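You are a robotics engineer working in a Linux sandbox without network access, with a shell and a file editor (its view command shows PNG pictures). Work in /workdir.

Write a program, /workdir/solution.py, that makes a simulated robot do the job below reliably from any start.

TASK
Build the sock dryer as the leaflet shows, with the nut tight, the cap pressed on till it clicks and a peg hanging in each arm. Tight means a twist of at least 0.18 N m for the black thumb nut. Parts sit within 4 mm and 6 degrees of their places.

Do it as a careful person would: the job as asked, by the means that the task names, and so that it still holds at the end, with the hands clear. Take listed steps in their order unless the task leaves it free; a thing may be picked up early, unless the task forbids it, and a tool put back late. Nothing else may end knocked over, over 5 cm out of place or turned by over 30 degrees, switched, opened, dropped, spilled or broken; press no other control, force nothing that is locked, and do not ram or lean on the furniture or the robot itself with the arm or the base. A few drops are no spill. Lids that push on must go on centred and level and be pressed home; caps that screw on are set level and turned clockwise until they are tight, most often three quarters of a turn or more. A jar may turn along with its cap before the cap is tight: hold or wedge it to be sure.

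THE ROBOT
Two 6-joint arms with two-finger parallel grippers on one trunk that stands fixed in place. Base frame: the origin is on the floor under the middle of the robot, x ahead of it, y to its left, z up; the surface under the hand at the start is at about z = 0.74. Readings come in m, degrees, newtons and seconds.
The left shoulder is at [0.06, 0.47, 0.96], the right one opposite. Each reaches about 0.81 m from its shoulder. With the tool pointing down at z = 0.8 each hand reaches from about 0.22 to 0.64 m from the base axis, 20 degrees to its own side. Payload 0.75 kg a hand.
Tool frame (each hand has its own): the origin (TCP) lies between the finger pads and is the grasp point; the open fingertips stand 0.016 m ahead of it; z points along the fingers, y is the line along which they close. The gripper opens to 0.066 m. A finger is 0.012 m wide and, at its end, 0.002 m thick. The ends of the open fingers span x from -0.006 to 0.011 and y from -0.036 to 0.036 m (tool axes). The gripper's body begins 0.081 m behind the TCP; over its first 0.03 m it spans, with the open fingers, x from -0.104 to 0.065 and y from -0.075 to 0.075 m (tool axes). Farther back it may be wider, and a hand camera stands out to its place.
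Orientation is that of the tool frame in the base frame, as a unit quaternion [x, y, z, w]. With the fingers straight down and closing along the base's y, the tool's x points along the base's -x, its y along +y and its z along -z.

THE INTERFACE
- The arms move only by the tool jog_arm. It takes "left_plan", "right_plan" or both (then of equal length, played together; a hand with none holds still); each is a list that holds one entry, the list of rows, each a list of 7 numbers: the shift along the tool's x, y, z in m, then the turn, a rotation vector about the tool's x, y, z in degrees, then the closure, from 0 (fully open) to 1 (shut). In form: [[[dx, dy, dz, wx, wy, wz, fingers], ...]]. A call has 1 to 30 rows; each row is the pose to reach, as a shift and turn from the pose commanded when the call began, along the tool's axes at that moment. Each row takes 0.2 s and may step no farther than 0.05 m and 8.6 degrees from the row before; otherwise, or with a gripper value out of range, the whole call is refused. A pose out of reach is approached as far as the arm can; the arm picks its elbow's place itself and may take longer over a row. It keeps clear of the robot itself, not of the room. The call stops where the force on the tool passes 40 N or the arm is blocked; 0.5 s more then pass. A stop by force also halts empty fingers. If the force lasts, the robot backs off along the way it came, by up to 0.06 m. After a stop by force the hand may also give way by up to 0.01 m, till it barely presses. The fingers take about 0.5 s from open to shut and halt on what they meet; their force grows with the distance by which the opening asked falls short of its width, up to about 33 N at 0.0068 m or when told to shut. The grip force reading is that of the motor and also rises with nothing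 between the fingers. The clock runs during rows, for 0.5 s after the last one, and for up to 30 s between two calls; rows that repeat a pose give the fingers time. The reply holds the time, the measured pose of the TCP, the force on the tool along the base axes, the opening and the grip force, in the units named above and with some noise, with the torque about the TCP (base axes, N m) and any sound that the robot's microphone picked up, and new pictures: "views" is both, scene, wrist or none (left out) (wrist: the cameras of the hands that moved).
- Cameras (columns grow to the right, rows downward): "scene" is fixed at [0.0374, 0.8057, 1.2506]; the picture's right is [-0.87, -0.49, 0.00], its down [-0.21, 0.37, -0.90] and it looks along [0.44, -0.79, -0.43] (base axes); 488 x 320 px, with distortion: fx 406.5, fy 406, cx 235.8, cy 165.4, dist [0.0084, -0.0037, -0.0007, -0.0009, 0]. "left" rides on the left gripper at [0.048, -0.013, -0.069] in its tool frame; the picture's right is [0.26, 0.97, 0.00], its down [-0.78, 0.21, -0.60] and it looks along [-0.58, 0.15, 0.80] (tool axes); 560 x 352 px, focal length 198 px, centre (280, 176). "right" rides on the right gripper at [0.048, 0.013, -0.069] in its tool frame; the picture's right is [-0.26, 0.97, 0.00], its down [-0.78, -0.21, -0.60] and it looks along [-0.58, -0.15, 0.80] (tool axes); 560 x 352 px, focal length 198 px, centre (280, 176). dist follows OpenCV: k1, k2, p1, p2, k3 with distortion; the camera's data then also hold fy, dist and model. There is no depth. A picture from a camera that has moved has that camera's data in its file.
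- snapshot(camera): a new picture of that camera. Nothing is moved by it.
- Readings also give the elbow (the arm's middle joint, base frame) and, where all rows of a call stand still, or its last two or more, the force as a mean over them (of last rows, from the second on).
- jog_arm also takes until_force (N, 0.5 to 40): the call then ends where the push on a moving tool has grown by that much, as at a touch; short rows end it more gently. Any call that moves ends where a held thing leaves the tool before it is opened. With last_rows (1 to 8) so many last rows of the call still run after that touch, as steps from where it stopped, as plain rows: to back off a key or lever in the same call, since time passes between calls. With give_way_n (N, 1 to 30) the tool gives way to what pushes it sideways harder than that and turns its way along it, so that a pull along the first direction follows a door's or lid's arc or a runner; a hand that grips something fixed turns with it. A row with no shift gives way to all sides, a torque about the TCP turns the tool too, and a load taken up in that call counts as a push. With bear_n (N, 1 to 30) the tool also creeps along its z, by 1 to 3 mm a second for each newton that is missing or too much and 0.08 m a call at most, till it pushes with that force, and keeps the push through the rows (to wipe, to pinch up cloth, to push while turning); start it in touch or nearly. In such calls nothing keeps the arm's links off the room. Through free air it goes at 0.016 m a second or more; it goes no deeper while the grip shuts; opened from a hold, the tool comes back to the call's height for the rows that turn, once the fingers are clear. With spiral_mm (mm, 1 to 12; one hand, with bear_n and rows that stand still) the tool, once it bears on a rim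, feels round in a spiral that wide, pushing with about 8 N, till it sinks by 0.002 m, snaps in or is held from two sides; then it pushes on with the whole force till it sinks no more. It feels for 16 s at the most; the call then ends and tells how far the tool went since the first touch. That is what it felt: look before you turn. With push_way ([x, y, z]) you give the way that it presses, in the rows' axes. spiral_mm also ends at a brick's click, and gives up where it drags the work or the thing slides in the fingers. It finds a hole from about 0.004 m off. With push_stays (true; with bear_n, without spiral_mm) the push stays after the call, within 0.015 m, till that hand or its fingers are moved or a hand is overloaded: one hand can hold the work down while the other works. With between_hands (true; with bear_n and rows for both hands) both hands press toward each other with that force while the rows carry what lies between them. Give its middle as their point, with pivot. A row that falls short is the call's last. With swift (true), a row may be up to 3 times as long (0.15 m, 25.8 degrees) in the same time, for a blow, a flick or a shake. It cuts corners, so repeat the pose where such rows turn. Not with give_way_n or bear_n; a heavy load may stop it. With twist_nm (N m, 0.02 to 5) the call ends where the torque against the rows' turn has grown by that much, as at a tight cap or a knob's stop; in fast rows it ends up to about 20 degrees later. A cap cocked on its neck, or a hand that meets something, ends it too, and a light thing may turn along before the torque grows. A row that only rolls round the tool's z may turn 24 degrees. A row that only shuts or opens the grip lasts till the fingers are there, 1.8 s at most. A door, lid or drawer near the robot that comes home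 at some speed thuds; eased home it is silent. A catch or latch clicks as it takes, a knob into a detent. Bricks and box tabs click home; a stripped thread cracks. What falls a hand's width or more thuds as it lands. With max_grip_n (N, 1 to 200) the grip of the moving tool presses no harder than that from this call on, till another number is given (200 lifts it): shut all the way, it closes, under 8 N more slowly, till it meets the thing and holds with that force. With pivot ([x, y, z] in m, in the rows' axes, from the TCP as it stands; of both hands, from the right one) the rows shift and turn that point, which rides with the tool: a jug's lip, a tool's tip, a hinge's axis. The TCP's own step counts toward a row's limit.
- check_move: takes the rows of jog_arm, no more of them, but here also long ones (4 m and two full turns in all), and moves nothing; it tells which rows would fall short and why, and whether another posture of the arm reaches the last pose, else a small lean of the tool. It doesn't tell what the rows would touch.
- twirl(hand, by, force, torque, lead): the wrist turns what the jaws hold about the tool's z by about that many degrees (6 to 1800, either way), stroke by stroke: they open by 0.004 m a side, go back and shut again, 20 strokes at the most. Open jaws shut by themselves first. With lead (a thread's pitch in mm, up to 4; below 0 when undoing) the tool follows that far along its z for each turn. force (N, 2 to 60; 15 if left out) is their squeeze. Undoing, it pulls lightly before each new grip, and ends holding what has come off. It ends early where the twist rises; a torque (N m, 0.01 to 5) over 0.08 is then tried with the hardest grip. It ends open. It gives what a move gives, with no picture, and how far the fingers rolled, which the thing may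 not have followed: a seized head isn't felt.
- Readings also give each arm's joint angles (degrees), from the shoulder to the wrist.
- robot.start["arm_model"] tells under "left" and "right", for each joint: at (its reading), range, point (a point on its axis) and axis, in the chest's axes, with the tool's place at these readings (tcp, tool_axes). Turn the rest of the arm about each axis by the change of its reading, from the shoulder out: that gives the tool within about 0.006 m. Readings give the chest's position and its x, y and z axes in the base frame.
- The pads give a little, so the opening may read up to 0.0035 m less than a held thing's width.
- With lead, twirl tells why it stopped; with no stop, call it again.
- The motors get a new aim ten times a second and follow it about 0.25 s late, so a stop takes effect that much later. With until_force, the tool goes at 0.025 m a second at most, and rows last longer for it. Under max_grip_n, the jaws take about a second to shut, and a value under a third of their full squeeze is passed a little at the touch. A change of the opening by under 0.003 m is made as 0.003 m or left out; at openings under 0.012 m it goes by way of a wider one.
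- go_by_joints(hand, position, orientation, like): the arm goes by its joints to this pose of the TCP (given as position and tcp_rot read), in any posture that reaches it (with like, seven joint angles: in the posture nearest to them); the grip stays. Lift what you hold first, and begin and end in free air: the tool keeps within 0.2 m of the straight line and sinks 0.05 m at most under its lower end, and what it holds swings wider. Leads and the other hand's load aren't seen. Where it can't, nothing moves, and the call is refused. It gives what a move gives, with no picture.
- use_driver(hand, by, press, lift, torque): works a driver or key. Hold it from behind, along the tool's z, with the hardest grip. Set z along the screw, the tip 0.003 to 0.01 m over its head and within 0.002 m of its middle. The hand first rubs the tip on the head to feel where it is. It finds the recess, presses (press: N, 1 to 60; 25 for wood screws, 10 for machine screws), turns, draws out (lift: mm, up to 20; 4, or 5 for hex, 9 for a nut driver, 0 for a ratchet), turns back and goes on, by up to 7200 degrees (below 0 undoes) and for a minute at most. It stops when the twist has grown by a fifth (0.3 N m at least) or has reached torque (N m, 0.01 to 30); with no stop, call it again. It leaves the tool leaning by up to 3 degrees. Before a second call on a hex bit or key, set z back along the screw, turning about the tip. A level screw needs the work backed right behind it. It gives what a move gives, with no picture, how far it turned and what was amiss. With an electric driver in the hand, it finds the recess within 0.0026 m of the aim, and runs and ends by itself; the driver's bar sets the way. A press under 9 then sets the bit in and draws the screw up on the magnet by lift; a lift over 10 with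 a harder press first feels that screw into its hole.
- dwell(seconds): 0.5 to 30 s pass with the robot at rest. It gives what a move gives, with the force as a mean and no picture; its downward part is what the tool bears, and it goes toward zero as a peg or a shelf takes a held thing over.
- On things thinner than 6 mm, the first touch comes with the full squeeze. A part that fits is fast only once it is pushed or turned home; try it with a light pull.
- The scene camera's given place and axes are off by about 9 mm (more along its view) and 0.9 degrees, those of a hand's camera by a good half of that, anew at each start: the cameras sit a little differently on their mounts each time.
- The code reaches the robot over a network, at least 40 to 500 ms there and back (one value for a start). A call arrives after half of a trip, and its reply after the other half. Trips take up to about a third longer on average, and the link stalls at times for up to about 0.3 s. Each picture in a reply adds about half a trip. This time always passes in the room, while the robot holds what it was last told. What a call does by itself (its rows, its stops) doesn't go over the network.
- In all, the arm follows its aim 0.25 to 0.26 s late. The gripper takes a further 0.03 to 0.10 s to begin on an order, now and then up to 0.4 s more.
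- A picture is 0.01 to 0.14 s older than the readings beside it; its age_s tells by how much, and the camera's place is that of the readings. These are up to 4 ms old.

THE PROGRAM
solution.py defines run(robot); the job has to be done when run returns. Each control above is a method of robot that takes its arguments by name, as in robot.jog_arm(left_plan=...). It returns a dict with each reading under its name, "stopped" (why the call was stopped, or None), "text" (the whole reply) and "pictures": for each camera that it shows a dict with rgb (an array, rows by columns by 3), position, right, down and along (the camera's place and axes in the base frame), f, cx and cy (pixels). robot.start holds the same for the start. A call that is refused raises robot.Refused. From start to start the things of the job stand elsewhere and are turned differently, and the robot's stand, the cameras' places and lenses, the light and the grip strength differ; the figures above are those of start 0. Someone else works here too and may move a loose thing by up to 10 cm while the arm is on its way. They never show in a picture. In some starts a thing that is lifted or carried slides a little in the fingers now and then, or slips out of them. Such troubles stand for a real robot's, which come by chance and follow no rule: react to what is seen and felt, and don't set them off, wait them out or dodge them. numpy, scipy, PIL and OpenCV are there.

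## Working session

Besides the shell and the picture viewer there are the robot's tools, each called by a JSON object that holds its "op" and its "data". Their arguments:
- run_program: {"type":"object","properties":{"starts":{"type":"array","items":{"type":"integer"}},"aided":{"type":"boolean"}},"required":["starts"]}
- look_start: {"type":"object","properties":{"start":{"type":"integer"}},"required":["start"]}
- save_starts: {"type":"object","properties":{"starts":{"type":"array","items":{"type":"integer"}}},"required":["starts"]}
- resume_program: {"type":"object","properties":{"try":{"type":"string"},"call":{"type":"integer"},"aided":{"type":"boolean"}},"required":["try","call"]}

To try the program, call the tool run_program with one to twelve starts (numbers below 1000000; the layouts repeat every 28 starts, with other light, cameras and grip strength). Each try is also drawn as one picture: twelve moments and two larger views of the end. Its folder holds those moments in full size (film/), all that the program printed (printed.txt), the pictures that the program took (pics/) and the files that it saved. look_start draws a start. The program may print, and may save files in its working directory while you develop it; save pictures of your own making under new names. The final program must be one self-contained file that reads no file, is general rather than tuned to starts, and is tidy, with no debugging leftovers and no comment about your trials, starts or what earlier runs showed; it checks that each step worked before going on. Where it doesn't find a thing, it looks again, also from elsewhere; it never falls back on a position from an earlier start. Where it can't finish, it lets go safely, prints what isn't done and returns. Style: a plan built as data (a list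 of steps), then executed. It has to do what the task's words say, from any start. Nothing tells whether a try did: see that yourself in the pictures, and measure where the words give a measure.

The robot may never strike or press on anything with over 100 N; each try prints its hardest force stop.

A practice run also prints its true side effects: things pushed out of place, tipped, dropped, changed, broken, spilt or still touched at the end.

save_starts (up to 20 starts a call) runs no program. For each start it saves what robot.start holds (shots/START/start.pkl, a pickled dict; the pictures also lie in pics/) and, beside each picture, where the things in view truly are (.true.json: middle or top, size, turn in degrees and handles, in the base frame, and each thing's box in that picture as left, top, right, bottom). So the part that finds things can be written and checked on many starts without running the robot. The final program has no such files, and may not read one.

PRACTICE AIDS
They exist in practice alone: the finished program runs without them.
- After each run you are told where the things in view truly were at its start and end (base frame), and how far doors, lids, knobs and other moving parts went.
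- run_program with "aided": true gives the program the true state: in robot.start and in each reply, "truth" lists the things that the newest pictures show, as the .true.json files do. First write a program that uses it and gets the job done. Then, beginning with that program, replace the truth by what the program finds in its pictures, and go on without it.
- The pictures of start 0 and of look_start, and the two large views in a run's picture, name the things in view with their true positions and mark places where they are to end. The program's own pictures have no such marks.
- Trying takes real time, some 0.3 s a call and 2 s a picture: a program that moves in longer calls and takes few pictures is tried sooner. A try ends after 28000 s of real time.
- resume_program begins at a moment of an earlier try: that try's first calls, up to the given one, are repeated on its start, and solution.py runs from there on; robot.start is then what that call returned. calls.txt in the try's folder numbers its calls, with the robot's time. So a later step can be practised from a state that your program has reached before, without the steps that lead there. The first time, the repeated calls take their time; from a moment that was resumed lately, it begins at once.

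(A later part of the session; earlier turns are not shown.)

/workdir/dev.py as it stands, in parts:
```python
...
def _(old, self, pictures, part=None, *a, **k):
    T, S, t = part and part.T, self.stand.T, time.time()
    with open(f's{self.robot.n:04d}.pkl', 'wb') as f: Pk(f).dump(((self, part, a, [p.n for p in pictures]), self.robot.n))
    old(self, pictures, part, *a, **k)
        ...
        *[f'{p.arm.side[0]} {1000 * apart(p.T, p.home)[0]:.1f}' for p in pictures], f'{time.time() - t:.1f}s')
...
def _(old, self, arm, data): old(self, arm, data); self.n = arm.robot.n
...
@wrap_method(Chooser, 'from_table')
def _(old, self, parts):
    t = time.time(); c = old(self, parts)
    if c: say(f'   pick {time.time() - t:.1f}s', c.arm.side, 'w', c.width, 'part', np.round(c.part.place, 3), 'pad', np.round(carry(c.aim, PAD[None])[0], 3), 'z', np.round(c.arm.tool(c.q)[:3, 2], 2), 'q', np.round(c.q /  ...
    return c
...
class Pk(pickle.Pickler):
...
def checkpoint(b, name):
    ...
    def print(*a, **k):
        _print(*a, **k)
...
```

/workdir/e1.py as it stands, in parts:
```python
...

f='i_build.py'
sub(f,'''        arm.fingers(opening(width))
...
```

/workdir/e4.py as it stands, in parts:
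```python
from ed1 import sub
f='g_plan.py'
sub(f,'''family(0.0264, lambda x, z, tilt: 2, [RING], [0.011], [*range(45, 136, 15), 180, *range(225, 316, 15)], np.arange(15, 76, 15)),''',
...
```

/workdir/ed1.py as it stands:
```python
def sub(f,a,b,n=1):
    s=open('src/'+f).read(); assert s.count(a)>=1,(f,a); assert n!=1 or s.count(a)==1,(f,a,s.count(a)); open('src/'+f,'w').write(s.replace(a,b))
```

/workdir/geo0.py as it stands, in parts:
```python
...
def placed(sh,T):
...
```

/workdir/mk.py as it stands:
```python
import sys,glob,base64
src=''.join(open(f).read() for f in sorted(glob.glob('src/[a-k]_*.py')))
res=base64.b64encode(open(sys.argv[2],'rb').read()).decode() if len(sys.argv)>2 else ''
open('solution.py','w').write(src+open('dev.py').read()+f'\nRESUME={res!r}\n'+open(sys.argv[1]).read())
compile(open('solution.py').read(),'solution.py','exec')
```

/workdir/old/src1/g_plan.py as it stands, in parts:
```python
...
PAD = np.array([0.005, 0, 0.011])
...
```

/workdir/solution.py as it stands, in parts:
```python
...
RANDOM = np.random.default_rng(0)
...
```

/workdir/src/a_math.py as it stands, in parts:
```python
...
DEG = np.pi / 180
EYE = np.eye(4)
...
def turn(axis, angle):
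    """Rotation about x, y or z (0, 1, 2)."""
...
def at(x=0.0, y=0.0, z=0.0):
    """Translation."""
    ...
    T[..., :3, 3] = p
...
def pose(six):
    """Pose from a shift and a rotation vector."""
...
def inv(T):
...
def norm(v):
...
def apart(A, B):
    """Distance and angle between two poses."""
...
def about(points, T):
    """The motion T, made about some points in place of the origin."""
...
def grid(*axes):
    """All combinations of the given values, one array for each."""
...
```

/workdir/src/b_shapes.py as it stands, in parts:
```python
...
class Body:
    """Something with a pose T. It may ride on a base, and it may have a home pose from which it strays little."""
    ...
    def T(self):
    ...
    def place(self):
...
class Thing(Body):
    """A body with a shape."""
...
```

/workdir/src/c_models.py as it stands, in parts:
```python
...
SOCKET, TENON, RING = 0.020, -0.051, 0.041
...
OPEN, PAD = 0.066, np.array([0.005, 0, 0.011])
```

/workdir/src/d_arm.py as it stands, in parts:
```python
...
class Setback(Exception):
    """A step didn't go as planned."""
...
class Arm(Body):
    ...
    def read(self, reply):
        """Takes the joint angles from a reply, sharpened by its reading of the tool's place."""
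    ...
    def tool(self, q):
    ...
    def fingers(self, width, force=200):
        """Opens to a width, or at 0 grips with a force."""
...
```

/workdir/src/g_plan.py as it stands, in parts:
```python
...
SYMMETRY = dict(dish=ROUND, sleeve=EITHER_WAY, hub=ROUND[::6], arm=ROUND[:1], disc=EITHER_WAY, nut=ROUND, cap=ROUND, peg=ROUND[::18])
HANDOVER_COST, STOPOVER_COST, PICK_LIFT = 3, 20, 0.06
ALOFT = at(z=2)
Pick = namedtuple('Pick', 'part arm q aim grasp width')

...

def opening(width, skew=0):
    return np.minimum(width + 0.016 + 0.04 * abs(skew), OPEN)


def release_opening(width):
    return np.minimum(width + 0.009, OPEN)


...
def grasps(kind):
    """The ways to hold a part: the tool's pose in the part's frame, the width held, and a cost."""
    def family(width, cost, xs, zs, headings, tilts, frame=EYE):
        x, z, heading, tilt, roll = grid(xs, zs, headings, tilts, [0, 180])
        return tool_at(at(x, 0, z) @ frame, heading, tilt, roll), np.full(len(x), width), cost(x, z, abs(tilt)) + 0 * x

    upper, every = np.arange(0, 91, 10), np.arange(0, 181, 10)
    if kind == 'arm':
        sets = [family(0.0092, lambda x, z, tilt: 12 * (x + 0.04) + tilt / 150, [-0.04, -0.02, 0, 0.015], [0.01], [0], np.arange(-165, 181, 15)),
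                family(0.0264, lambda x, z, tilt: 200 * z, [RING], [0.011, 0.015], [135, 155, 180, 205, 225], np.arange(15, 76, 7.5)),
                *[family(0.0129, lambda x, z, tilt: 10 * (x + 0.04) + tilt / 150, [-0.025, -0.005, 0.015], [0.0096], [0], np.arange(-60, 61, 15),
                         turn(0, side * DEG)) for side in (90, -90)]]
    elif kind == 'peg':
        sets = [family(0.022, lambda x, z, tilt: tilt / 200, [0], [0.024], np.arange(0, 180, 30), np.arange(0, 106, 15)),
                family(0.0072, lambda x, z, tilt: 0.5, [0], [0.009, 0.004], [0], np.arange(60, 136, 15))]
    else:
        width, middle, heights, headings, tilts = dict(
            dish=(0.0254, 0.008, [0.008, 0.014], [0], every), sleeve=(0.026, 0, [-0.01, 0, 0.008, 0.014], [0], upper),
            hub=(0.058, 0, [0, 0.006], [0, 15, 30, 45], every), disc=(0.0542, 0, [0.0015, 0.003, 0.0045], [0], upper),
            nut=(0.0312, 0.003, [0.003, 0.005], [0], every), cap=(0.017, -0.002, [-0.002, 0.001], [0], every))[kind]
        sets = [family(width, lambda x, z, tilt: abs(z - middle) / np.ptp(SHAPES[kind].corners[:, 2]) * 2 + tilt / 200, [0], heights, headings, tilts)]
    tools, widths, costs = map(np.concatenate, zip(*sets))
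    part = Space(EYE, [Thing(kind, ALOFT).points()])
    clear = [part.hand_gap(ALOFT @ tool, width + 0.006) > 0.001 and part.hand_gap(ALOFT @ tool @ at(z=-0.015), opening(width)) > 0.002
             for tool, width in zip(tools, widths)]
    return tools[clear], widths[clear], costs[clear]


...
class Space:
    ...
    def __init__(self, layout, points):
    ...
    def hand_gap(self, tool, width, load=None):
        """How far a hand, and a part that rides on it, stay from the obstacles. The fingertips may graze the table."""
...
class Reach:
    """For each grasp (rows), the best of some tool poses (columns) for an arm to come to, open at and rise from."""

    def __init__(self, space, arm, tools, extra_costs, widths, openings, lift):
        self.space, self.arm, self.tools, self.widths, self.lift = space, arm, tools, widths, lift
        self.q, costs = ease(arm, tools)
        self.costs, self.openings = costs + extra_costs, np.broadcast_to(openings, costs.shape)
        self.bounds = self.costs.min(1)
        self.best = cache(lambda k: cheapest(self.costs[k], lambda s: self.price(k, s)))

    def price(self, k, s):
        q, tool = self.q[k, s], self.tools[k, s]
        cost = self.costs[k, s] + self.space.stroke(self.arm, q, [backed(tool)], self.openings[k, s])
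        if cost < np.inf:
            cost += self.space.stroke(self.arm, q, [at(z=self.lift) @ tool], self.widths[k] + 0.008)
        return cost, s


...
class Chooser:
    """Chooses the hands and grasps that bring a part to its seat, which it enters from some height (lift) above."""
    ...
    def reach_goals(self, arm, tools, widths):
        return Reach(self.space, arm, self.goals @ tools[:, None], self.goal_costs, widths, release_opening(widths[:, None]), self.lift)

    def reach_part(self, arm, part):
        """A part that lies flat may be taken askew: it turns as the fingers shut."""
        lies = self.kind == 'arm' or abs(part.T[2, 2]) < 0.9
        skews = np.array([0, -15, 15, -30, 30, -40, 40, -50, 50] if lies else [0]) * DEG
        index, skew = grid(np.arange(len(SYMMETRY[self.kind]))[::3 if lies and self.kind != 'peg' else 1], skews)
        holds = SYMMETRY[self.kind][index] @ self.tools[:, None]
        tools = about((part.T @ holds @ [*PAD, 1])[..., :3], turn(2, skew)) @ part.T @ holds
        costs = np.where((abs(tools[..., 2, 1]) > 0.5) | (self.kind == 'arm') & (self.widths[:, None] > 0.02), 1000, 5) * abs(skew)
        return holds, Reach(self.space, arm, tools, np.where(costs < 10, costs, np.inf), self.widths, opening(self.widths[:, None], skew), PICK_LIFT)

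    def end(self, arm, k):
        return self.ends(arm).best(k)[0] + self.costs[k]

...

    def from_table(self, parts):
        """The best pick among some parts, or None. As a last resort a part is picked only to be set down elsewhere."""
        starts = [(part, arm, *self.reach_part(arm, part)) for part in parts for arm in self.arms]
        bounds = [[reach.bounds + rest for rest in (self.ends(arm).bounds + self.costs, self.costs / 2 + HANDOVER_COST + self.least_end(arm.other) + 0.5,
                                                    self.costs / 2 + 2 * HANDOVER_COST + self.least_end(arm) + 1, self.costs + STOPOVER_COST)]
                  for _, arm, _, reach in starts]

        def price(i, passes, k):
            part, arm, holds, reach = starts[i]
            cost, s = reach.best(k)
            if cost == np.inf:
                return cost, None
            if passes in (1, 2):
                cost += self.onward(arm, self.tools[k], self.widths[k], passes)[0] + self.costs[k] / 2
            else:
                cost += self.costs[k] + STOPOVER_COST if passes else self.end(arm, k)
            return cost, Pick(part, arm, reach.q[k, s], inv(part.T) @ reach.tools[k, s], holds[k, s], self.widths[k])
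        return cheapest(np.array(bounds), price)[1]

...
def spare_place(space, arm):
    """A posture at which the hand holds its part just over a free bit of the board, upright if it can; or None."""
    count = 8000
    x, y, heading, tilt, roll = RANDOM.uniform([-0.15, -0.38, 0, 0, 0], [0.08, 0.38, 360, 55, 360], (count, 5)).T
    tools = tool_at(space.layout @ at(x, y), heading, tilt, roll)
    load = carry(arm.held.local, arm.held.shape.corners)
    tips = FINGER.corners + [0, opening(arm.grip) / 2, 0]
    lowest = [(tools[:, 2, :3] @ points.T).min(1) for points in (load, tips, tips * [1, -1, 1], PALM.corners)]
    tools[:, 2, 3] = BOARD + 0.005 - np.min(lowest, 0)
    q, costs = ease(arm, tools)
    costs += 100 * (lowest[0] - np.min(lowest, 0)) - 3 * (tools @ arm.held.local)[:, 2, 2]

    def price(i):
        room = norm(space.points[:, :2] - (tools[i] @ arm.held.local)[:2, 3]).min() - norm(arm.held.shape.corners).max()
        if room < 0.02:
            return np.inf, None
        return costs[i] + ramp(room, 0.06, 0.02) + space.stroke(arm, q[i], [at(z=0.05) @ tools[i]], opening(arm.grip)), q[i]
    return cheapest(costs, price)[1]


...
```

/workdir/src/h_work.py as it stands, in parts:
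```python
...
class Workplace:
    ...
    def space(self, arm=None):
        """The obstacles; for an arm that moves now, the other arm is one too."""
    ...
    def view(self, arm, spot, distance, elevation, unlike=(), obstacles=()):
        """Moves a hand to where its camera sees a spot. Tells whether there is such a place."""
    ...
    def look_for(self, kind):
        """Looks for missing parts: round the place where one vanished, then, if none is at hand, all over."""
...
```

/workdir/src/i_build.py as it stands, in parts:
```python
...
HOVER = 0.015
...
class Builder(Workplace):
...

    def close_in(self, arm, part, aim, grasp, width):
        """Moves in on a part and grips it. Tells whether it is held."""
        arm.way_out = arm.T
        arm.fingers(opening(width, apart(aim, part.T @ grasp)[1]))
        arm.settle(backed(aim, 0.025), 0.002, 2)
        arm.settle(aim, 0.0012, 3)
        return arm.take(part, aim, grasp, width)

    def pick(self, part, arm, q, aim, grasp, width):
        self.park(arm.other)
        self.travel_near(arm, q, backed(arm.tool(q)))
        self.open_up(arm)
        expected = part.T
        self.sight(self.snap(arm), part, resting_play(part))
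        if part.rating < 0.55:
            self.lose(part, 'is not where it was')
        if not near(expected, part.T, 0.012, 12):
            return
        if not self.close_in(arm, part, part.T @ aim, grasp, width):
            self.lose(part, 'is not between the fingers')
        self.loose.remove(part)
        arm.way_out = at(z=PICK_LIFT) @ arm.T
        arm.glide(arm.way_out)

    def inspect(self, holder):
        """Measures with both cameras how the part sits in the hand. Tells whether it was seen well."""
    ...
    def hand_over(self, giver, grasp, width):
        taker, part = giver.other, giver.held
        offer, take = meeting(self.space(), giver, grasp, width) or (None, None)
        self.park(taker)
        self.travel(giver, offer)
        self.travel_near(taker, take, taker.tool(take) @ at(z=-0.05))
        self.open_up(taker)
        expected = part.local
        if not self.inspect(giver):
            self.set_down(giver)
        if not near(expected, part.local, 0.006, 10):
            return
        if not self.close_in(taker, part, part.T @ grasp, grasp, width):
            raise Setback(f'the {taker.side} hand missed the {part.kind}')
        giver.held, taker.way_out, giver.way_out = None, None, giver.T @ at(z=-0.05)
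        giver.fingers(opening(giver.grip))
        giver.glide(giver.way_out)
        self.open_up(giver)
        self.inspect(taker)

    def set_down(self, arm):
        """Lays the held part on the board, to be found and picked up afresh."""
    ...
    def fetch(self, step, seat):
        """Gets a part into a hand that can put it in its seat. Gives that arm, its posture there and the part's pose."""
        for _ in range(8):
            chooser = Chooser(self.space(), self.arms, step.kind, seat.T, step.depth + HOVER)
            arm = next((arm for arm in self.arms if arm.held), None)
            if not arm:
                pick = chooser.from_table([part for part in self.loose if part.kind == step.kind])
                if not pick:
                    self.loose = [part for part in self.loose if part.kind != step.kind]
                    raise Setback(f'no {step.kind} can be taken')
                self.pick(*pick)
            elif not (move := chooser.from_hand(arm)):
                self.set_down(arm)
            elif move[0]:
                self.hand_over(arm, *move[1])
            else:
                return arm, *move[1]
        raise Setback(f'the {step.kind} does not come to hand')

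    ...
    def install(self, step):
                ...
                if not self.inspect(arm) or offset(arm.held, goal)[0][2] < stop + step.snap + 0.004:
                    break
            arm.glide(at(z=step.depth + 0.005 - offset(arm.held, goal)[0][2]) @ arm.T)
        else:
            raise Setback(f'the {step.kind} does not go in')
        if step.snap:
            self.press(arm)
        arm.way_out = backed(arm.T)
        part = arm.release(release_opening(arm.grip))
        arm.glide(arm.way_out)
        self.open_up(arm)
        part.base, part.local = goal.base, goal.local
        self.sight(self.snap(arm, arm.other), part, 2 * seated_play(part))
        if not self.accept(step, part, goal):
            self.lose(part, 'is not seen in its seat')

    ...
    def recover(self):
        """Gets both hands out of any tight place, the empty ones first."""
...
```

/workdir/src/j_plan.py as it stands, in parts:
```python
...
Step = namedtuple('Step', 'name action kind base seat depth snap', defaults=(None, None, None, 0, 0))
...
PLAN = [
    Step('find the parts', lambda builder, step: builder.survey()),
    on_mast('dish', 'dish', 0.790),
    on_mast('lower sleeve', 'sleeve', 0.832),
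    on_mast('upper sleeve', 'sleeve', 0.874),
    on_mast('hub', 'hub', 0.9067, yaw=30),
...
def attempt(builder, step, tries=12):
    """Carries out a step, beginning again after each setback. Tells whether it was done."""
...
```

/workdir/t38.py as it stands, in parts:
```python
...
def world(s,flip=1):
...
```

```bash
cd /workdir && export OMP_NUM_THREADS=1 OPENBLAS_NUM_THREADS=1 && cat > e5.py <<'E'
from ed1 import sub
import re
f='g_plan.py'
s=open('src/'+f).read()
a=s.index('    def reach_part(self'); b=s.index('    def end(self')
s=s[:a]+'''    def reach_part(self, arm, part, daring):
        """A long part that lies flat may be taken askew: it turns as the fingers shut. Daring picks vary more and leave less room."""
        lies = self.kind == 'arm' or abs(part.T[2, 2]) < 0.9
        index, skew = grid(np.arange(len(SYMMETRY[self.kind]))[::3 if lies and self.kind != 'peg' else 1], [0, -15, 15, -30, 30] if lies else [0])
        sway, room = EYE, 0.016
        if daring:
            index, skew, room = RANDOM.choice(index, 400), RANDOM.uniform(-55, 55, 400) * lies, RANDOM.uniform(0.007, 0.016, 400)
            sway = about(PAD, pose(RANDOM.uniform([-0.003, 0, -0.004, 0, -0.17, 0], [0.003, 0, 0.001, 0, 0.17, 0], (400, 6))))
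        holds = SYMMETRY[self.kind][index] @ self.tools[:, None] @ sway
        tools = about((part.T @ holds @ [*PAD, 1])[..., :3], turn(2, skew * DEG)) @ part.T @ holds
        by_ring = (self.widths == RING_WIDTH)[:, None]
        holds = np.where(by_ring[..., None, None], inv(part.T) @ tools, holds)
        costs = np.where(abs(skew) > np.where(by_ring, 15, np.where(abs(tools[..., 2, 1]) < 0.5, 90, 0)), np.inf, abs(skew) / 12)
        return holds, Reach(self.space, arm, tools, costs, self.widths, opening(self.widths[:, None], room + 0.0007 * abs(skew)), PICK_LIFT)

'''+s[b:]
open('src/'+f,'w').write(s)
sub(f,'''def opening(width, skew=0):
    return np.minimum(width + 0.016 + 0.04 * abs(skew), OPEN)


def release_opening(width):
    return np.minimum(width + 0.009, OPEN)
''','''def opening(width, room=0.016):
    return np.minimum(width + room, OPEN)
''')
sub(f,'release_opening(widths[:, None])','opening(widths[:, None], RELEASE_ROOM)')
sub(f,'HANDOVER_COST, STOPOVER_COST, PICK_LIFT = 3, 20, 0.06','HANDOVER_COST, STOPOVER_COST = 3, 20\nPICK_LIFT, RELEASE_ROOM, RING_WIDTH = 0.06, 0.009, 0.0264')
sub(f,"'part arm q aim grasp width'","'part arm q aim grasp width opening'")
sub(f,'''family(0.0264, lambda x, z, tilt: 200 * z, [RING], [0.011, 0.015], [135, 155, 180, 205, 225], np.arange(15, 76, 7.5)),''',
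'''family(RING_WIDTH, lambda x, z, tilt: 2, [RING], [0.012], [135, 155, 180, 205, 225], np.arange(15, 76, 15)),''')
sub(f,'''                *[family(0.0129, lambda x, z, tilt: 10 * (x + 0.04) + tilt / 150, [-0.025, -0.005, 0.015], [0.0096], [0], np.arange(-60, 61, 15),
                         turn(0, side * DEG)) for side in (90, -90)]]''','''                *[family(0.0129, lambda x, z, tilt: 10 * (x + 0.04) + 100 * rise + tilt / 150, xs, [0.0096], [0], np.arange(-60, 61, 15),
                         turn(0, side * DEG) @ at(z=rise)) for side in (90, -90) for xs, rise in (([-0.025, -0.005, 0.015], 0), ([RING], 0.009))]]''')
sub(f,'''    def from_table(self, parts):''','''    def from_table(self, parts, daring=False):''')
sub(f,'''self.reach_part(arm, part))''','''self.reach_part(arm, part, daring))''')
sub(f,'''holds[k, s], self.widths[k])''','''holds[k, s], self.widths[k], reach.openings[k, s])''')
sub(f,'''    costs += 100 * (lowest[0] - np.min(lowest, 0)) - 3 * (tools @ arm.held.local)[:, 2, 2]
''','''    costs += 100 * (lowest[0] - np.min(lowest, 0)) - 3 * (tools @ arm.held.local)[:, 2, 2]
    costs += 15 * np.maximum(norm(tools[:, :2, 3] - arm.other.shoulder[:2, 3]) - 0.55, 0)
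''')
sub(f,'''just over a free bit of the board, upright if it can; or None."""''','''just over a free bit of the board, upright and in both hands' reach if it can; or None."""''')
f='i_build.py'
sub(f,'''    def close_in(self, arm, part, aim, grasp, width):''','''    def close_in(self, arm, part, aim, grasp, width, gap):''')
sub(f,'''arm.fingers(opening(width, apart(aim, part.T @ grasp)[1]))''','''arm.fingers(gap)''')
sub(f,'''def pick(self, part, arm, q, aim, grasp, width):''','''def pick(self, part, arm, q, aim, grasp, width, gap):''')
sub(f,'''part.T @ aim, grasp, width):''','''part.T @ aim, grasp, width, gap):''')
sub(f,'''part.T @ grasp, grasp, width):''','''part.T @ grasp, grasp, width, opening(width)):''')
sub(f,'''release_opening(arm.grip)''','''opening(arm.grip, RELEASE_ROOM)''')
sub(f,'''                pick = chooser.from_table([part for part in self.loose if part.kind == step.kind])
''','''                parts = [part for part in self.loose if part.kind == step.kind]
                pick = chooser.from_table(parts) or chooser.from_table(parts, daring=True)
''')
s=open('dev.py').read().replace('''def _(old, self, parts):
    t = time.time(); c = old(self, parts)''','''def _(old, self, parts, **k):
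    t = time.time(); c = old(self, parts, **k)''').replace("c.arm.side, 'w', c.width,","c.arm.side, k, 'skew', round(apart(c.aim, c.grasp)[1] / DEG), 'w', c.width, round(c.opening, 3),"); open('dev.py','w').write(s)
E
python3 e5.py; cat > t39.py <<'E'
from t38 import *
for s,x in eval(sys.argv[1]):
  for flip in (1,-1)[:1+(s not in(17,11))]:
    b=world(s,flip); part=min(b.loose,key=lambda p:abs(p.place[0]-x)+(p.kind!='arm'))
    b.loose=[p for p in b.loose if p is part or p.kind in('peg','disc','nut','cap')]
    for step in PLAN[1:10]: b.placed[step.name]=Thing(step.kind,step.seat,b.placed.get(step.base,b.stand))
    step=PLAN[10]; seat=Body(step.seat,b.placed['hub']); print(s,flip,np.round(part.place,3))
    c=Chooser(b.space(),b.arms,'arm',seat.T,step.depth+HOVER)
    for daring in (False,True,True):
        p=c.from_table([part],daring=daring)
        if p: print('        gap',round(1000*c.space.hand_gap(p.arm.tool(p.q),p.opening),1))
        if p and not daring: break
E
(python3 t39.py "[(17,.697),(13,.695),(11,.639)]" > o1.txt 2>&1 &  python3 t39.py "[(26,.737),(22,.58)]" > o2.txt 2>&1; wait); cat o1.txt o2.txt
```

```text
17 1 [0.697 0.135 0.748]
   pick 3.8s left {'daring': True} skew 0 w 0.0264 0.04 part [0.697 0.135 0.748] pad [0.044 0.003 0.013] z [ 0.42 -0.54 -0.73] q [-18.  69.  42. -39.  38.  48.]
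        gap 3.9
   pick 2.5s left {'daring': True} skew 0 w 0.0264 0.048 part [0.697 0.135 0.748] pad [0.044 0.003 0.013] z [ 0.44 -0.54 -0.72] q [-18.  68.  44. -40.  36.  49.]
        gap 3.9
13 1 [0.695 0.276 0.749]
   pick 7.0s left {'daring': True} skew 22 w 0.0129 0.043 part [0.695 0.276 0.749] pad [0.042 0.013 0.01 ] z [ 0.35 -0.66 -0.66] q [ -2.  64.  51. -56.  52.  92.]
        gap 9.7
   pick 6.9s left {'daring': True} skew 22 w 0.0129 0.041 part [0.695 0.276 0.749] pad [0.042 0.012 0.01 ] z [ 0.35 -0.67 -0.65] q [ -1.  65.  52. -58.  52. -85.]
        gap 9.2
13 -1 [0.695 0.276 0.749]
   pick 0.2s left {'daring': False} skew 15 w 0.0129 0.039 part [0.695 0.276 0.749] pad [ 0.041 -0.009  0.01 ] z [ 0.15 -0.39 -0.91] q [  -7.   67.   36.  -24.   66. -110.]
        gap 8.2
11 1 [0.639 0.044 0.748]
   pick 0.2s left {'daring': False} skew 15 w 0.0092 0.036 part [0.639 0.044 0.748] pad [-0.04 -0.    0.01] z [ 0.3  -0.71 -0.64] q [-25.  65.  51. -57.  37.  81.]
        gap 8.3
26 1 [0.737 0.331 0.749]
26 -1 [0.737 0.331 0.749]
22 1 [0.58  0.197 0.758]
   pick 12.8s left {'daring': True} skew 0 w 0.0129 0.02 part [0.58  0.197 0.758] pad [0.044 0.01  0.01 ] z [ 0.03 -0.22 -0.97] q [ -19.   52.   63.  -13.   60. -111.]
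        gap 3.1
   pick 11.8s left {'daring': True} skew 0 w 0.0129 0.021 part [0.58  0.197 0.758] pad [0.04  0.013 0.01 ] z [ 0.02 -0.17 -0.99] q [-21.  54.  57.  -9.  65.  64.]
        gap 2.8
22 -1 [0.58  0.197 0.758]
```

```bash
cd /workdir && export OMP_NUM_THREADS=1 OPENBLAS_NUM_THREADS=1 && cat > e6.py <<'E'
from ed1 import sub
f='g_plan.py'
sub(f,'''    def __init__(self, space, arm, tools, extra_costs, widths, openings, lift):
        self.space, self.arm, self.tools, self.widths, self.lift = space, arm, tools, widths, lift''','''    def __init__(self, space, arm, tools, extra_costs, openings, lift):
        self.space, self.arm, self.tools, self.lift = space, arm, tools, lift''')
sub(f,'self.widths[k] + 0.008)','self.openings[k, s])')
sub(f,'self.goal_costs, widths, opening','self.goal_costs, opening')
sub(f,'tools, costs, self.widths, opening','tools, costs, opening')
E
python3 e6.py; (python3 t39.py "[(17,.697),(13,.695),(22,.58)]" > o1.txt 2>&1 &  python3 t39.py "[(26,.737)]" > o2.txt 2>&1; wait); cat o1.txt o2.txt; ls runs/012_start22 runs/012_start26 | head -30
```

```text
17 1 [0.697 0.135 0.748]
   pick 4.7s left {'daring': True} skew 0 w 0.0264 0.04 part [0.697 0.135 0.748] pad [0.044 0.003 0.013] z [ 0.42 -0.54 -0.73] q [-18.  69.  42. -39.  38.  48.]
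        gap 3.9
   pick 2.8s left {'daring': True} skew 0 w 0.0264 0.045 part [0.697 0.135 0.748] pad [0.042 0.001 0.016] z [ 0.43 -0.59 -0.68] q [-17.  69.  43. -46.  38.  57.]
        gap 4.2
13 1 [0.695 0.276 0.749]
   pick 1.3s left {'daring': False} skew 30 w 0.0129 0.05 part [0.695 0.276 0.749] pad [0.041 0.009 0.01 ] z [ 0.38 -0.52 -0.77] q [ -5.  61.  53. -43.  46.  75.]
        gap 9.6
13 -1 [0.695 0.276 0.749]
   pick 0.2s left {'daring': False} skew 30 w 0.0129 0.05 part [0.695 0.276 0.749] pad [ 0.041 -0.009  0.01 ] z [ 0.25 -0.34 -0.91] q [  -8.   61.   50.  -22.   54. -123.]
        gap 8.2
22 1 [0.58  0.197 0.758]
   pick 2.6s left {'daring': False} skew 15 w 0.0129 0.039 part [0.58  0.197 0.758] pad [-0.025 -0.     0.01 ] z [-0.05 -0.42 -0.91] q [-20.  64.  44. -26.  68. -94.]
        gap 2.5
22 -1 [0.58  0.197 0.758]
   pick 0.9s left {'daring': False} skew 15 w 0.0129 0.039 part [0.58  0.197 0.758] pad [ 0.041 -0.009  0.01 ] z [-0.05 -0.42 -0.91] q [-15.  51.  67. -29.  61. -84.]
        gap 1.7
26 1 [0.737 0.331 0.749]
   pick 3.3s left {'daring': True} skew 47 w 0.0129 0.055 part [0.737 0.331 0.749] pad [0.044 0.01  0.01 ] z [ 0.55 -0.47 -0.69] q [   1.   64.   52.  -52.   37. -104.]
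        gap 6.6
   pick 2.4s left {'daring': True} skew 47 w 0.0129 0.056 part [0.737 0.331 0.749] pad [0.043 0.012 0.01 ] z [ 0.55 -0.46 -0.7 ] q [   0.   64.   52.  -50.   37. -106.]
        gap 7.8
26 -1 [0.737 0.331 0.749]
   pick 2.3s left {'daring': True} skew 37 w 0.0129 0.047 part [0.737 0.331 0.749] pad [ 0.042 -0.013  0.01 ] z [ 0.46 -0.55 -0.7 ] q [  2.  64.  51. -52.  46. -96.]
        gap 9.7
   pick 2.3s left {'daring': True} skew 38 w 0.0129 0.048 part [0.737 0.331 0.749] pad [ 0.042 -0.013  0.01 ] z [ 0.46 -0.53 -0.71] q [  2.  64.  52. -50.  45. -99.]
        gap 9.7
runs/012_start22:
cal.pkl
calls.txt
film
film.png
found.pkl
log.pkl
pics
printed.txt
sight.pkl
solution.py

runs/012_start26:
cal.pkl
calls.txt
film
film.png
found.pkl
log.pkl
pics
printed.txt
sight.pkl
solution.py
```

```bash
cd /workdir && cat > s8.py <<'E'
def far(b, step):
    parts = [p for p in b.loose if p.kind == 'arm']
    part = max(parts, key=lambda p: p.place[0] if abs(p.T[2, 2]) > .5 or p.place[0] > .68 else p.place[0] + .2)
    if not b.arms[0].held and not b.arms[1].held:
        b.loose = [p for p in b.loose if p is part or p.kind != 'arm' or p.place[2] < .765] if 0 else b.loose
        c = Chooser(b.space(), b.arms, 'arm', b.stand.T @ at(-.07, 0, .915) @ turn(2, np.pi), .03)
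        pick = c.from_table([part]) or c.from_table([part], daring=True)
        if not pick: return print('no pick')
        b.pick(*pick)
    arm = next((a for a in b.arms if a.held), None)
    if not arm: raise Setback('again')
    b.view(arm.other, arm.held.place, .15, 40)
    b.inspect(arm)
    try: b.set_down(arm)
    except Setback as s: print(s)
    b.recover(); b.look_for('arm')
def script(b):
    attempt(b, PLAN[0]); checkpoint(b, '00')
    print(attempt(b, PLAN[14], 3)); checkpoint(b, '14')
    for a in b.arms:
        if a.held: attempt(b, Step('x', lambda b, s: a.held and b.set_down(a)), 2)
    print(attempt(b, Step('far', far), 3))
    attempt(b, Step('clear', clear_hands))
E
python3 mk.py s8.py
```

```text
(no output)
```

{"op": "run_program", "data": {"starts": [17,26,13,22], "aided": true}}

```text
start 17: the program ran to its end; ended at 524 s after 280 calls; force stops 0; side effects: none; picture: runs/027_start17/film.png
truly, at the start (base frame, m): peg dish middle [0.464, 0.208, 0.77], turned -79.0 degrees; mast sleeve middle [0.433, 0.354, 0.77], turned -78.0 degrees; mast sleeve middle [0.385, 0.124, 0.77], turned 81.0 degrees; dryer hub middle [0.518, -0.241, 0.761], turned 156.0 degrees; dryer arm middle [0.584, 0.325, 0.768], turned 0.0 degrees; hanging peg middle [0.611, -0.255, 0.789], turned -90.0 degrees; dryer arm middle [0.38, 0.364, 0.752], turned -81.0 degrees; hanging peg middle [0.611, -0.302, 0.789], turned -90.0 degrees; dryer arm middle [0.584, 0.233, 0.768], turned 0.0 degrees; hanging peg middle [0.611, -0.349, 0.789], turned -90.0 degrees; dryer arm middle [0.584, 0.187, 0.768], turned 0.0 degrees; hanging peg middle [0.611, -0.396, 0.789], turned -90.0 degrees; dryer arm middle [0.584, 0.141, 0.768], turned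 0.0 degrees; hanging peg middle [0.611, -0.443, 0.789], turned -90.0 degrees; dryer arm middle [0.697, 0.135, 0.748], turned 82.0 degrees; clamp disc middle [0.436, -0.285, 0.753], turned -93.0 degrees
truly, at the end (base frame, m): peg dish middle [0.464, 0.208, 0.77], turned -79.0 degrees; mast sleeve middle [0.433, 0.354, 0.77], turned -78.0 degrees; mast sleeve middle [0.385, 0.124, 0.77], turned 81.0 degrees; dryer hub middle [0.518, -0.241, 0.761], turned 156.0 degrees; dryer arm middle [0.584, 0.325, 0.768], turned 0.0 degrees; hanging peg middle [0.611, -0.255, 0.789], turned -90.0 degrees; dryer arm middle [0.38, 0.364, 0.752], turned -81.0 degrees; hanging peg middle [0.611, -0.302, 0.789], turned -90.0 degrees; dryer arm middle [0.584, 0.233, 0.768], turned 0.0 degrees; hanging peg middle [0.611, -0.349, 0.789], turned -90.0 degrees; dryer arm middle [0.584, 0.187, 0.768], turned 0.0 degrees; hanging peg middle [0.611, -0.396, 0.789], turned -90.0 degrees; dryer arm middle [0.584, 0.141, 0.768], turned 0.0 degrees; hanging peg middle [0.611, -0.443, 0.789], turned -90.0 degrees; dryer arm middle [0.697, 0.135, 0.748], turned 82.0 degrees; hanging peg middle [0.611, -0.49, 0.789], turned -90.0 degrees
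cap: the cap slipped out of the right hand
cap: no cap can be taken
cap: no cap can be taken
False
no pick
True

start 26: the program ran to its end; ended at 452 s after 251 calls; force stops 13, the hardest at 49 N; side effects: none; picture: runs/027_start26/film.png
truly, at the start (base frame, m): peg dish middle [0.4, 0.346, 0.77], turned -94.0 degrees; mast sleeve middle [0.48, 0.304, 0.77], turned -111.0 degrees; mast sleeve middle [0.432, 0.227, 0.77], turned -175.0 degrees; dryer hub middle [0.595, -0.144, 0.761], turned 43.0 degrees; dryer arm middle [0.633, 0.402, 0.768], turned -167.0 degrees; hanging peg middle [0.661, -0.155, 0.789], turned -90.0 degrees; dryer arm middle [0.548, 0.358, 0.757], turned 92.0 degrees; hanging peg middle [0.661, -0.202, 0.789], turned -90.0 degrees; dryer arm middle [0.634, 0.333, 0.768], turned 0.0 degrees; hanging peg middle [0.661, -0.249, 0.789], turned -90.0 degrees; dryer arm middle [0.634, 0.287, 0.768], turned 0.0 degrees; hanging peg middle [0.661, -0.296, 0.789], turned -90.0 degrees; dryer arm middle [0.54, 0.497, 0.748], turned 29.0 degrees; hanging peg middle [0.661, -0.343, 0.789], turned -90.0 degrees; dryer arm middle [0.737, 0.331, 0.749], turned 93.0 degrees; hanging peg middle [0.661, -0.39, 0.789], turned -90.0 degrees
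truly, at the end (base frame, m): peg dish middle [0.395, 0.35, 0.77], turned -94.0 degrees; mast sleeve middle [0.475, 0.308, 0.77], turned -111.0 degrees; mast sleeve middle [0.426, 0.231, 0.77], turned -175.0 degrees; dryer hub middle [0.607, -0.151, 0.761], turned 26.0 degrees; dryer arm middle [0.628, 0.405, 0.768], turned -167.0 degrees; hanging peg middle [0.655, -0.151, 0.789], turned -90.0 degrees; dryer arm middle [0.542, 0.362, 0.757], turned 92.0 degrees; hanging peg middle [0.655, -0.198, 0.789], turned -90.0 degrees; dryer arm middle [0.629, 0.336, 0.768], turned 0.0 degrees; hanging peg middle [0.655, -0.245, 0.789], turned -90.0 degrees; dryer arm middle [0.629, 0.29, 0.768], turned 0.0 degrees; hanging peg middle [0.655, -0.292, 0.789], turned -90.0 degrees; dryer arm middle [0.54, 0.497, 0.748], turned 29.0 degrees; hanging peg middle [0.655, -0.339, 0.789], turned -90.0 degrees; dryer arm middle [0.737, 0.331, 0.749], turned 93.0 degrees; hanging peg middle [0.655, -0.386, 0.789], turned -90.0 degrees
cap: the cap does not click
cap: the cap slipped out of the left hand
cap: the cap does not click
False
x: the left arm was stopped
x: the left arm was stopped
the left arm was stopped
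True
clear: the left arm was stopped
clear: the left arm was stopped
clear: the left arm was stopped
clear: the left arm was stopped
clear: the left arm was stopped
clear: the left arm was stopped
clear: the left arm was stopped
clear: the left arm was stopped
clear: the left arm was stopped
clear: the cap needs a new grip

start 13: the program ran to its end; ended at 499 s after 277 calls; force stops 2, the hardest at 40 N; side effects: none; picture: runs/027_start13/film.png
truly, at the start (base frame, m): peg dish middle [0.356, 0.408, 0.77], turned 60.0 degrees; mast sleeve middle [0.471, 0.378, 0.77], turned -29.0 degrees; mast sleeve middle [0.463, 0.262, 0.77], turned 82.0 degrees; dryer hub middle [0.359, -0.239, 0.761], turned 45.0 degrees; dryer arm middle [0.504, 0.463, 0.752], turned 103.0 degrees; dryer arm middle [0.584, 0.379, 0.768], turned 0.0 degrees; hanging peg middle [0.611, -0.202, 0.789], turned -90.0 degrees; dryer arm middle [0.584, 0.333, 0.768], turned 0.0 degrees; hanging peg middle [0.611, -0.249, 0.789], turned -90.0 degrees; dryer arm middle [0.584, 0.287, 0.768], turned 0.0 degrees; hanging peg middle [0.611, -0.296, 0.789], turned -90.0 degrees; dryer arm middle [0.573, 0.205, 0.768], turned 126.0 degrees; hanging peg middle [0.611, -0.343, 0.789], turned -90.0 degrees; dryer arm middle [0.695, 0.276, 0.749], turned 96.0 degrees; hanging peg middle [0.611, -0.39, 0.789], turned -90.0 degrees; clamp disc middle [0.476, -0.241, 0.753], turned -84.0 degrees
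truly, at the end (base frame, m): peg dish middle [0.356, 0.408, 0.77], turned 60.0 degrees; mast sleeve middle [0.471, 0.378, 0.77], turned -29.0 degrees; mast sleeve middle [0.463, 0.262, 0.77], turned 82.0 degrees; dryer hub middle [0.36, -0.239, 0.761], turned 45.0 degrees; dryer arm middle [0.504, 0.463, 0.752], turned 103.0 degrees; hanging peg middle [0.612, -0.155, 0.789], turned -90.0 degrees; dryer arm middle [0.584, 0.379, 0.768], turned 0.0 degrees; hanging peg middle [0.612, -0.202, 0.789], turned -90.0 degrees; dryer arm middle [0.584, 0.333, 0.768], turned 0.0 degrees; hanging peg middle [0.612, -0.249, 0.789], turned -90.0 degrees; dryer arm middle [0.584, 0.287, 0.768], turned 0.0 degrees; hanging peg middle [0.612, -0.296, 0.789], turned -90.0 degrees; dryer arm middle [0.573, 0.205, 0.768], turned 126.0 degrees; hanging peg middle [0.612, -0.343, 0.789], turned -90.0 degrees; dryer arm middle [0.375, 0.064, 0.757], turned -2.0 degrees; hanging peg middle [0.612, -0.39, 0.789], turned -90.0 degrees
cap: the cap does not click
cap: the cap does not click
cap: the cap does not click
False
x: the cap slipped out of the left hand
far: the left arm was stopped
far: the right arm was stopped
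the arm needs a new grip
True

start 22: the program ran to its end; ended at 323 s after 177 calls; force stops 0; side effects: none; picture: runs/027_start22/film.png
truly, at the start (base frame, m): peg dish middle [0.44, 0.404, 0.77], turned -91.0 degrees; mast sleeve middle [0.376, 0.28, 0.77], turned 124.0 degrees; mast sleeve middle [0.702, 0.212, 0.761], turned -70.0 degrees; dryer hub middle [0.513, -0.167, 0.761], turned 133.0 degrees; dryer arm middle [0.604, 0.455, 0.757], turned -7.0 degrees; hanging peg middle [0.611, -0.155, 0.789], turned -90.0 degrees; dryer arm middle [0.584, 0.379, 0.768], turned 0.0 degrees; hanging peg middle [0.611, -0.202, 0.789], turned -90.0 degrees; dryer arm middle [0.461, 0.476, 0.748], turned 0.0 degrees; hanging peg middle [0.611, -0.249, 0.789], turned -90.0 degrees; dryer arm middle [0.584, 0.287, 0.768], turned 0.0 degrees; hanging peg middle [0.611, -0.296, 0.789], turned -90.0 degrees; dryer arm middle [0.58, 0.197, 0.758], turned 98.0 degrees; hanging peg middle [0.611, -0.343, 0.789], turned -90.0 degrees; dryer arm middle [0.713, 0.357, 0.756], turned -72.0 degrees; hanging peg middle [0.611, -0.39, 0.789], turned -90.0 degrees
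truly, at the end (base frame, m): peg dish middle [0.44, 0.404, 0.77], turned -91.0 degrees; mast sleeve middle [0.376, 0.28, 0.77], turned 124.0 degrees; mast sleeve middle [0.702, 0.212, 0.761], turned -70.0 degrees; dryer hub middle [0.513, -0.167, 0.761], turned 133.0 degrees; dryer arm middle [0.604, 0.455, 0.757], turned -7.0 degrees; hanging peg middle [0.611, -0.155, 0.789], turned -90.0 degrees; dryer arm middle [0.584, 0.379, 0.768], turned 0.0 degrees; hanging peg middle [0.611, -0.202, 0.789], turned -90.0 degrees; dryer arm middle [0.461, 0.476, 0.748], turned 0.0 degrees; hanging peg middle [0.611, -0.249, 0.789], turned -90.0 degrees; dryer arm middle [0.584, 0.287, 0.768], turned 0.0 degrees; hanging peg middle [0.611, -0.296, 0.789], turned -90.0 degrees; dryer arm middle [0.581, 0.197, 0.758], turned 98.0 degrees; hanging peg middle [0.611, -0.343, 0.789], turned -90.0 degrees; dryer arm middle [0.417, -0.052, 0.765], turned -155.0 degrees; hanging peg middle [0.611, -0.39, 0.789], turned -90.0 degrees
cap: the cap does not click
cap: the right arm was stopped
cap: the cap slipped out of the right hand
False
far: the arm is not between the fingers
the arm needs a new grip
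True
```

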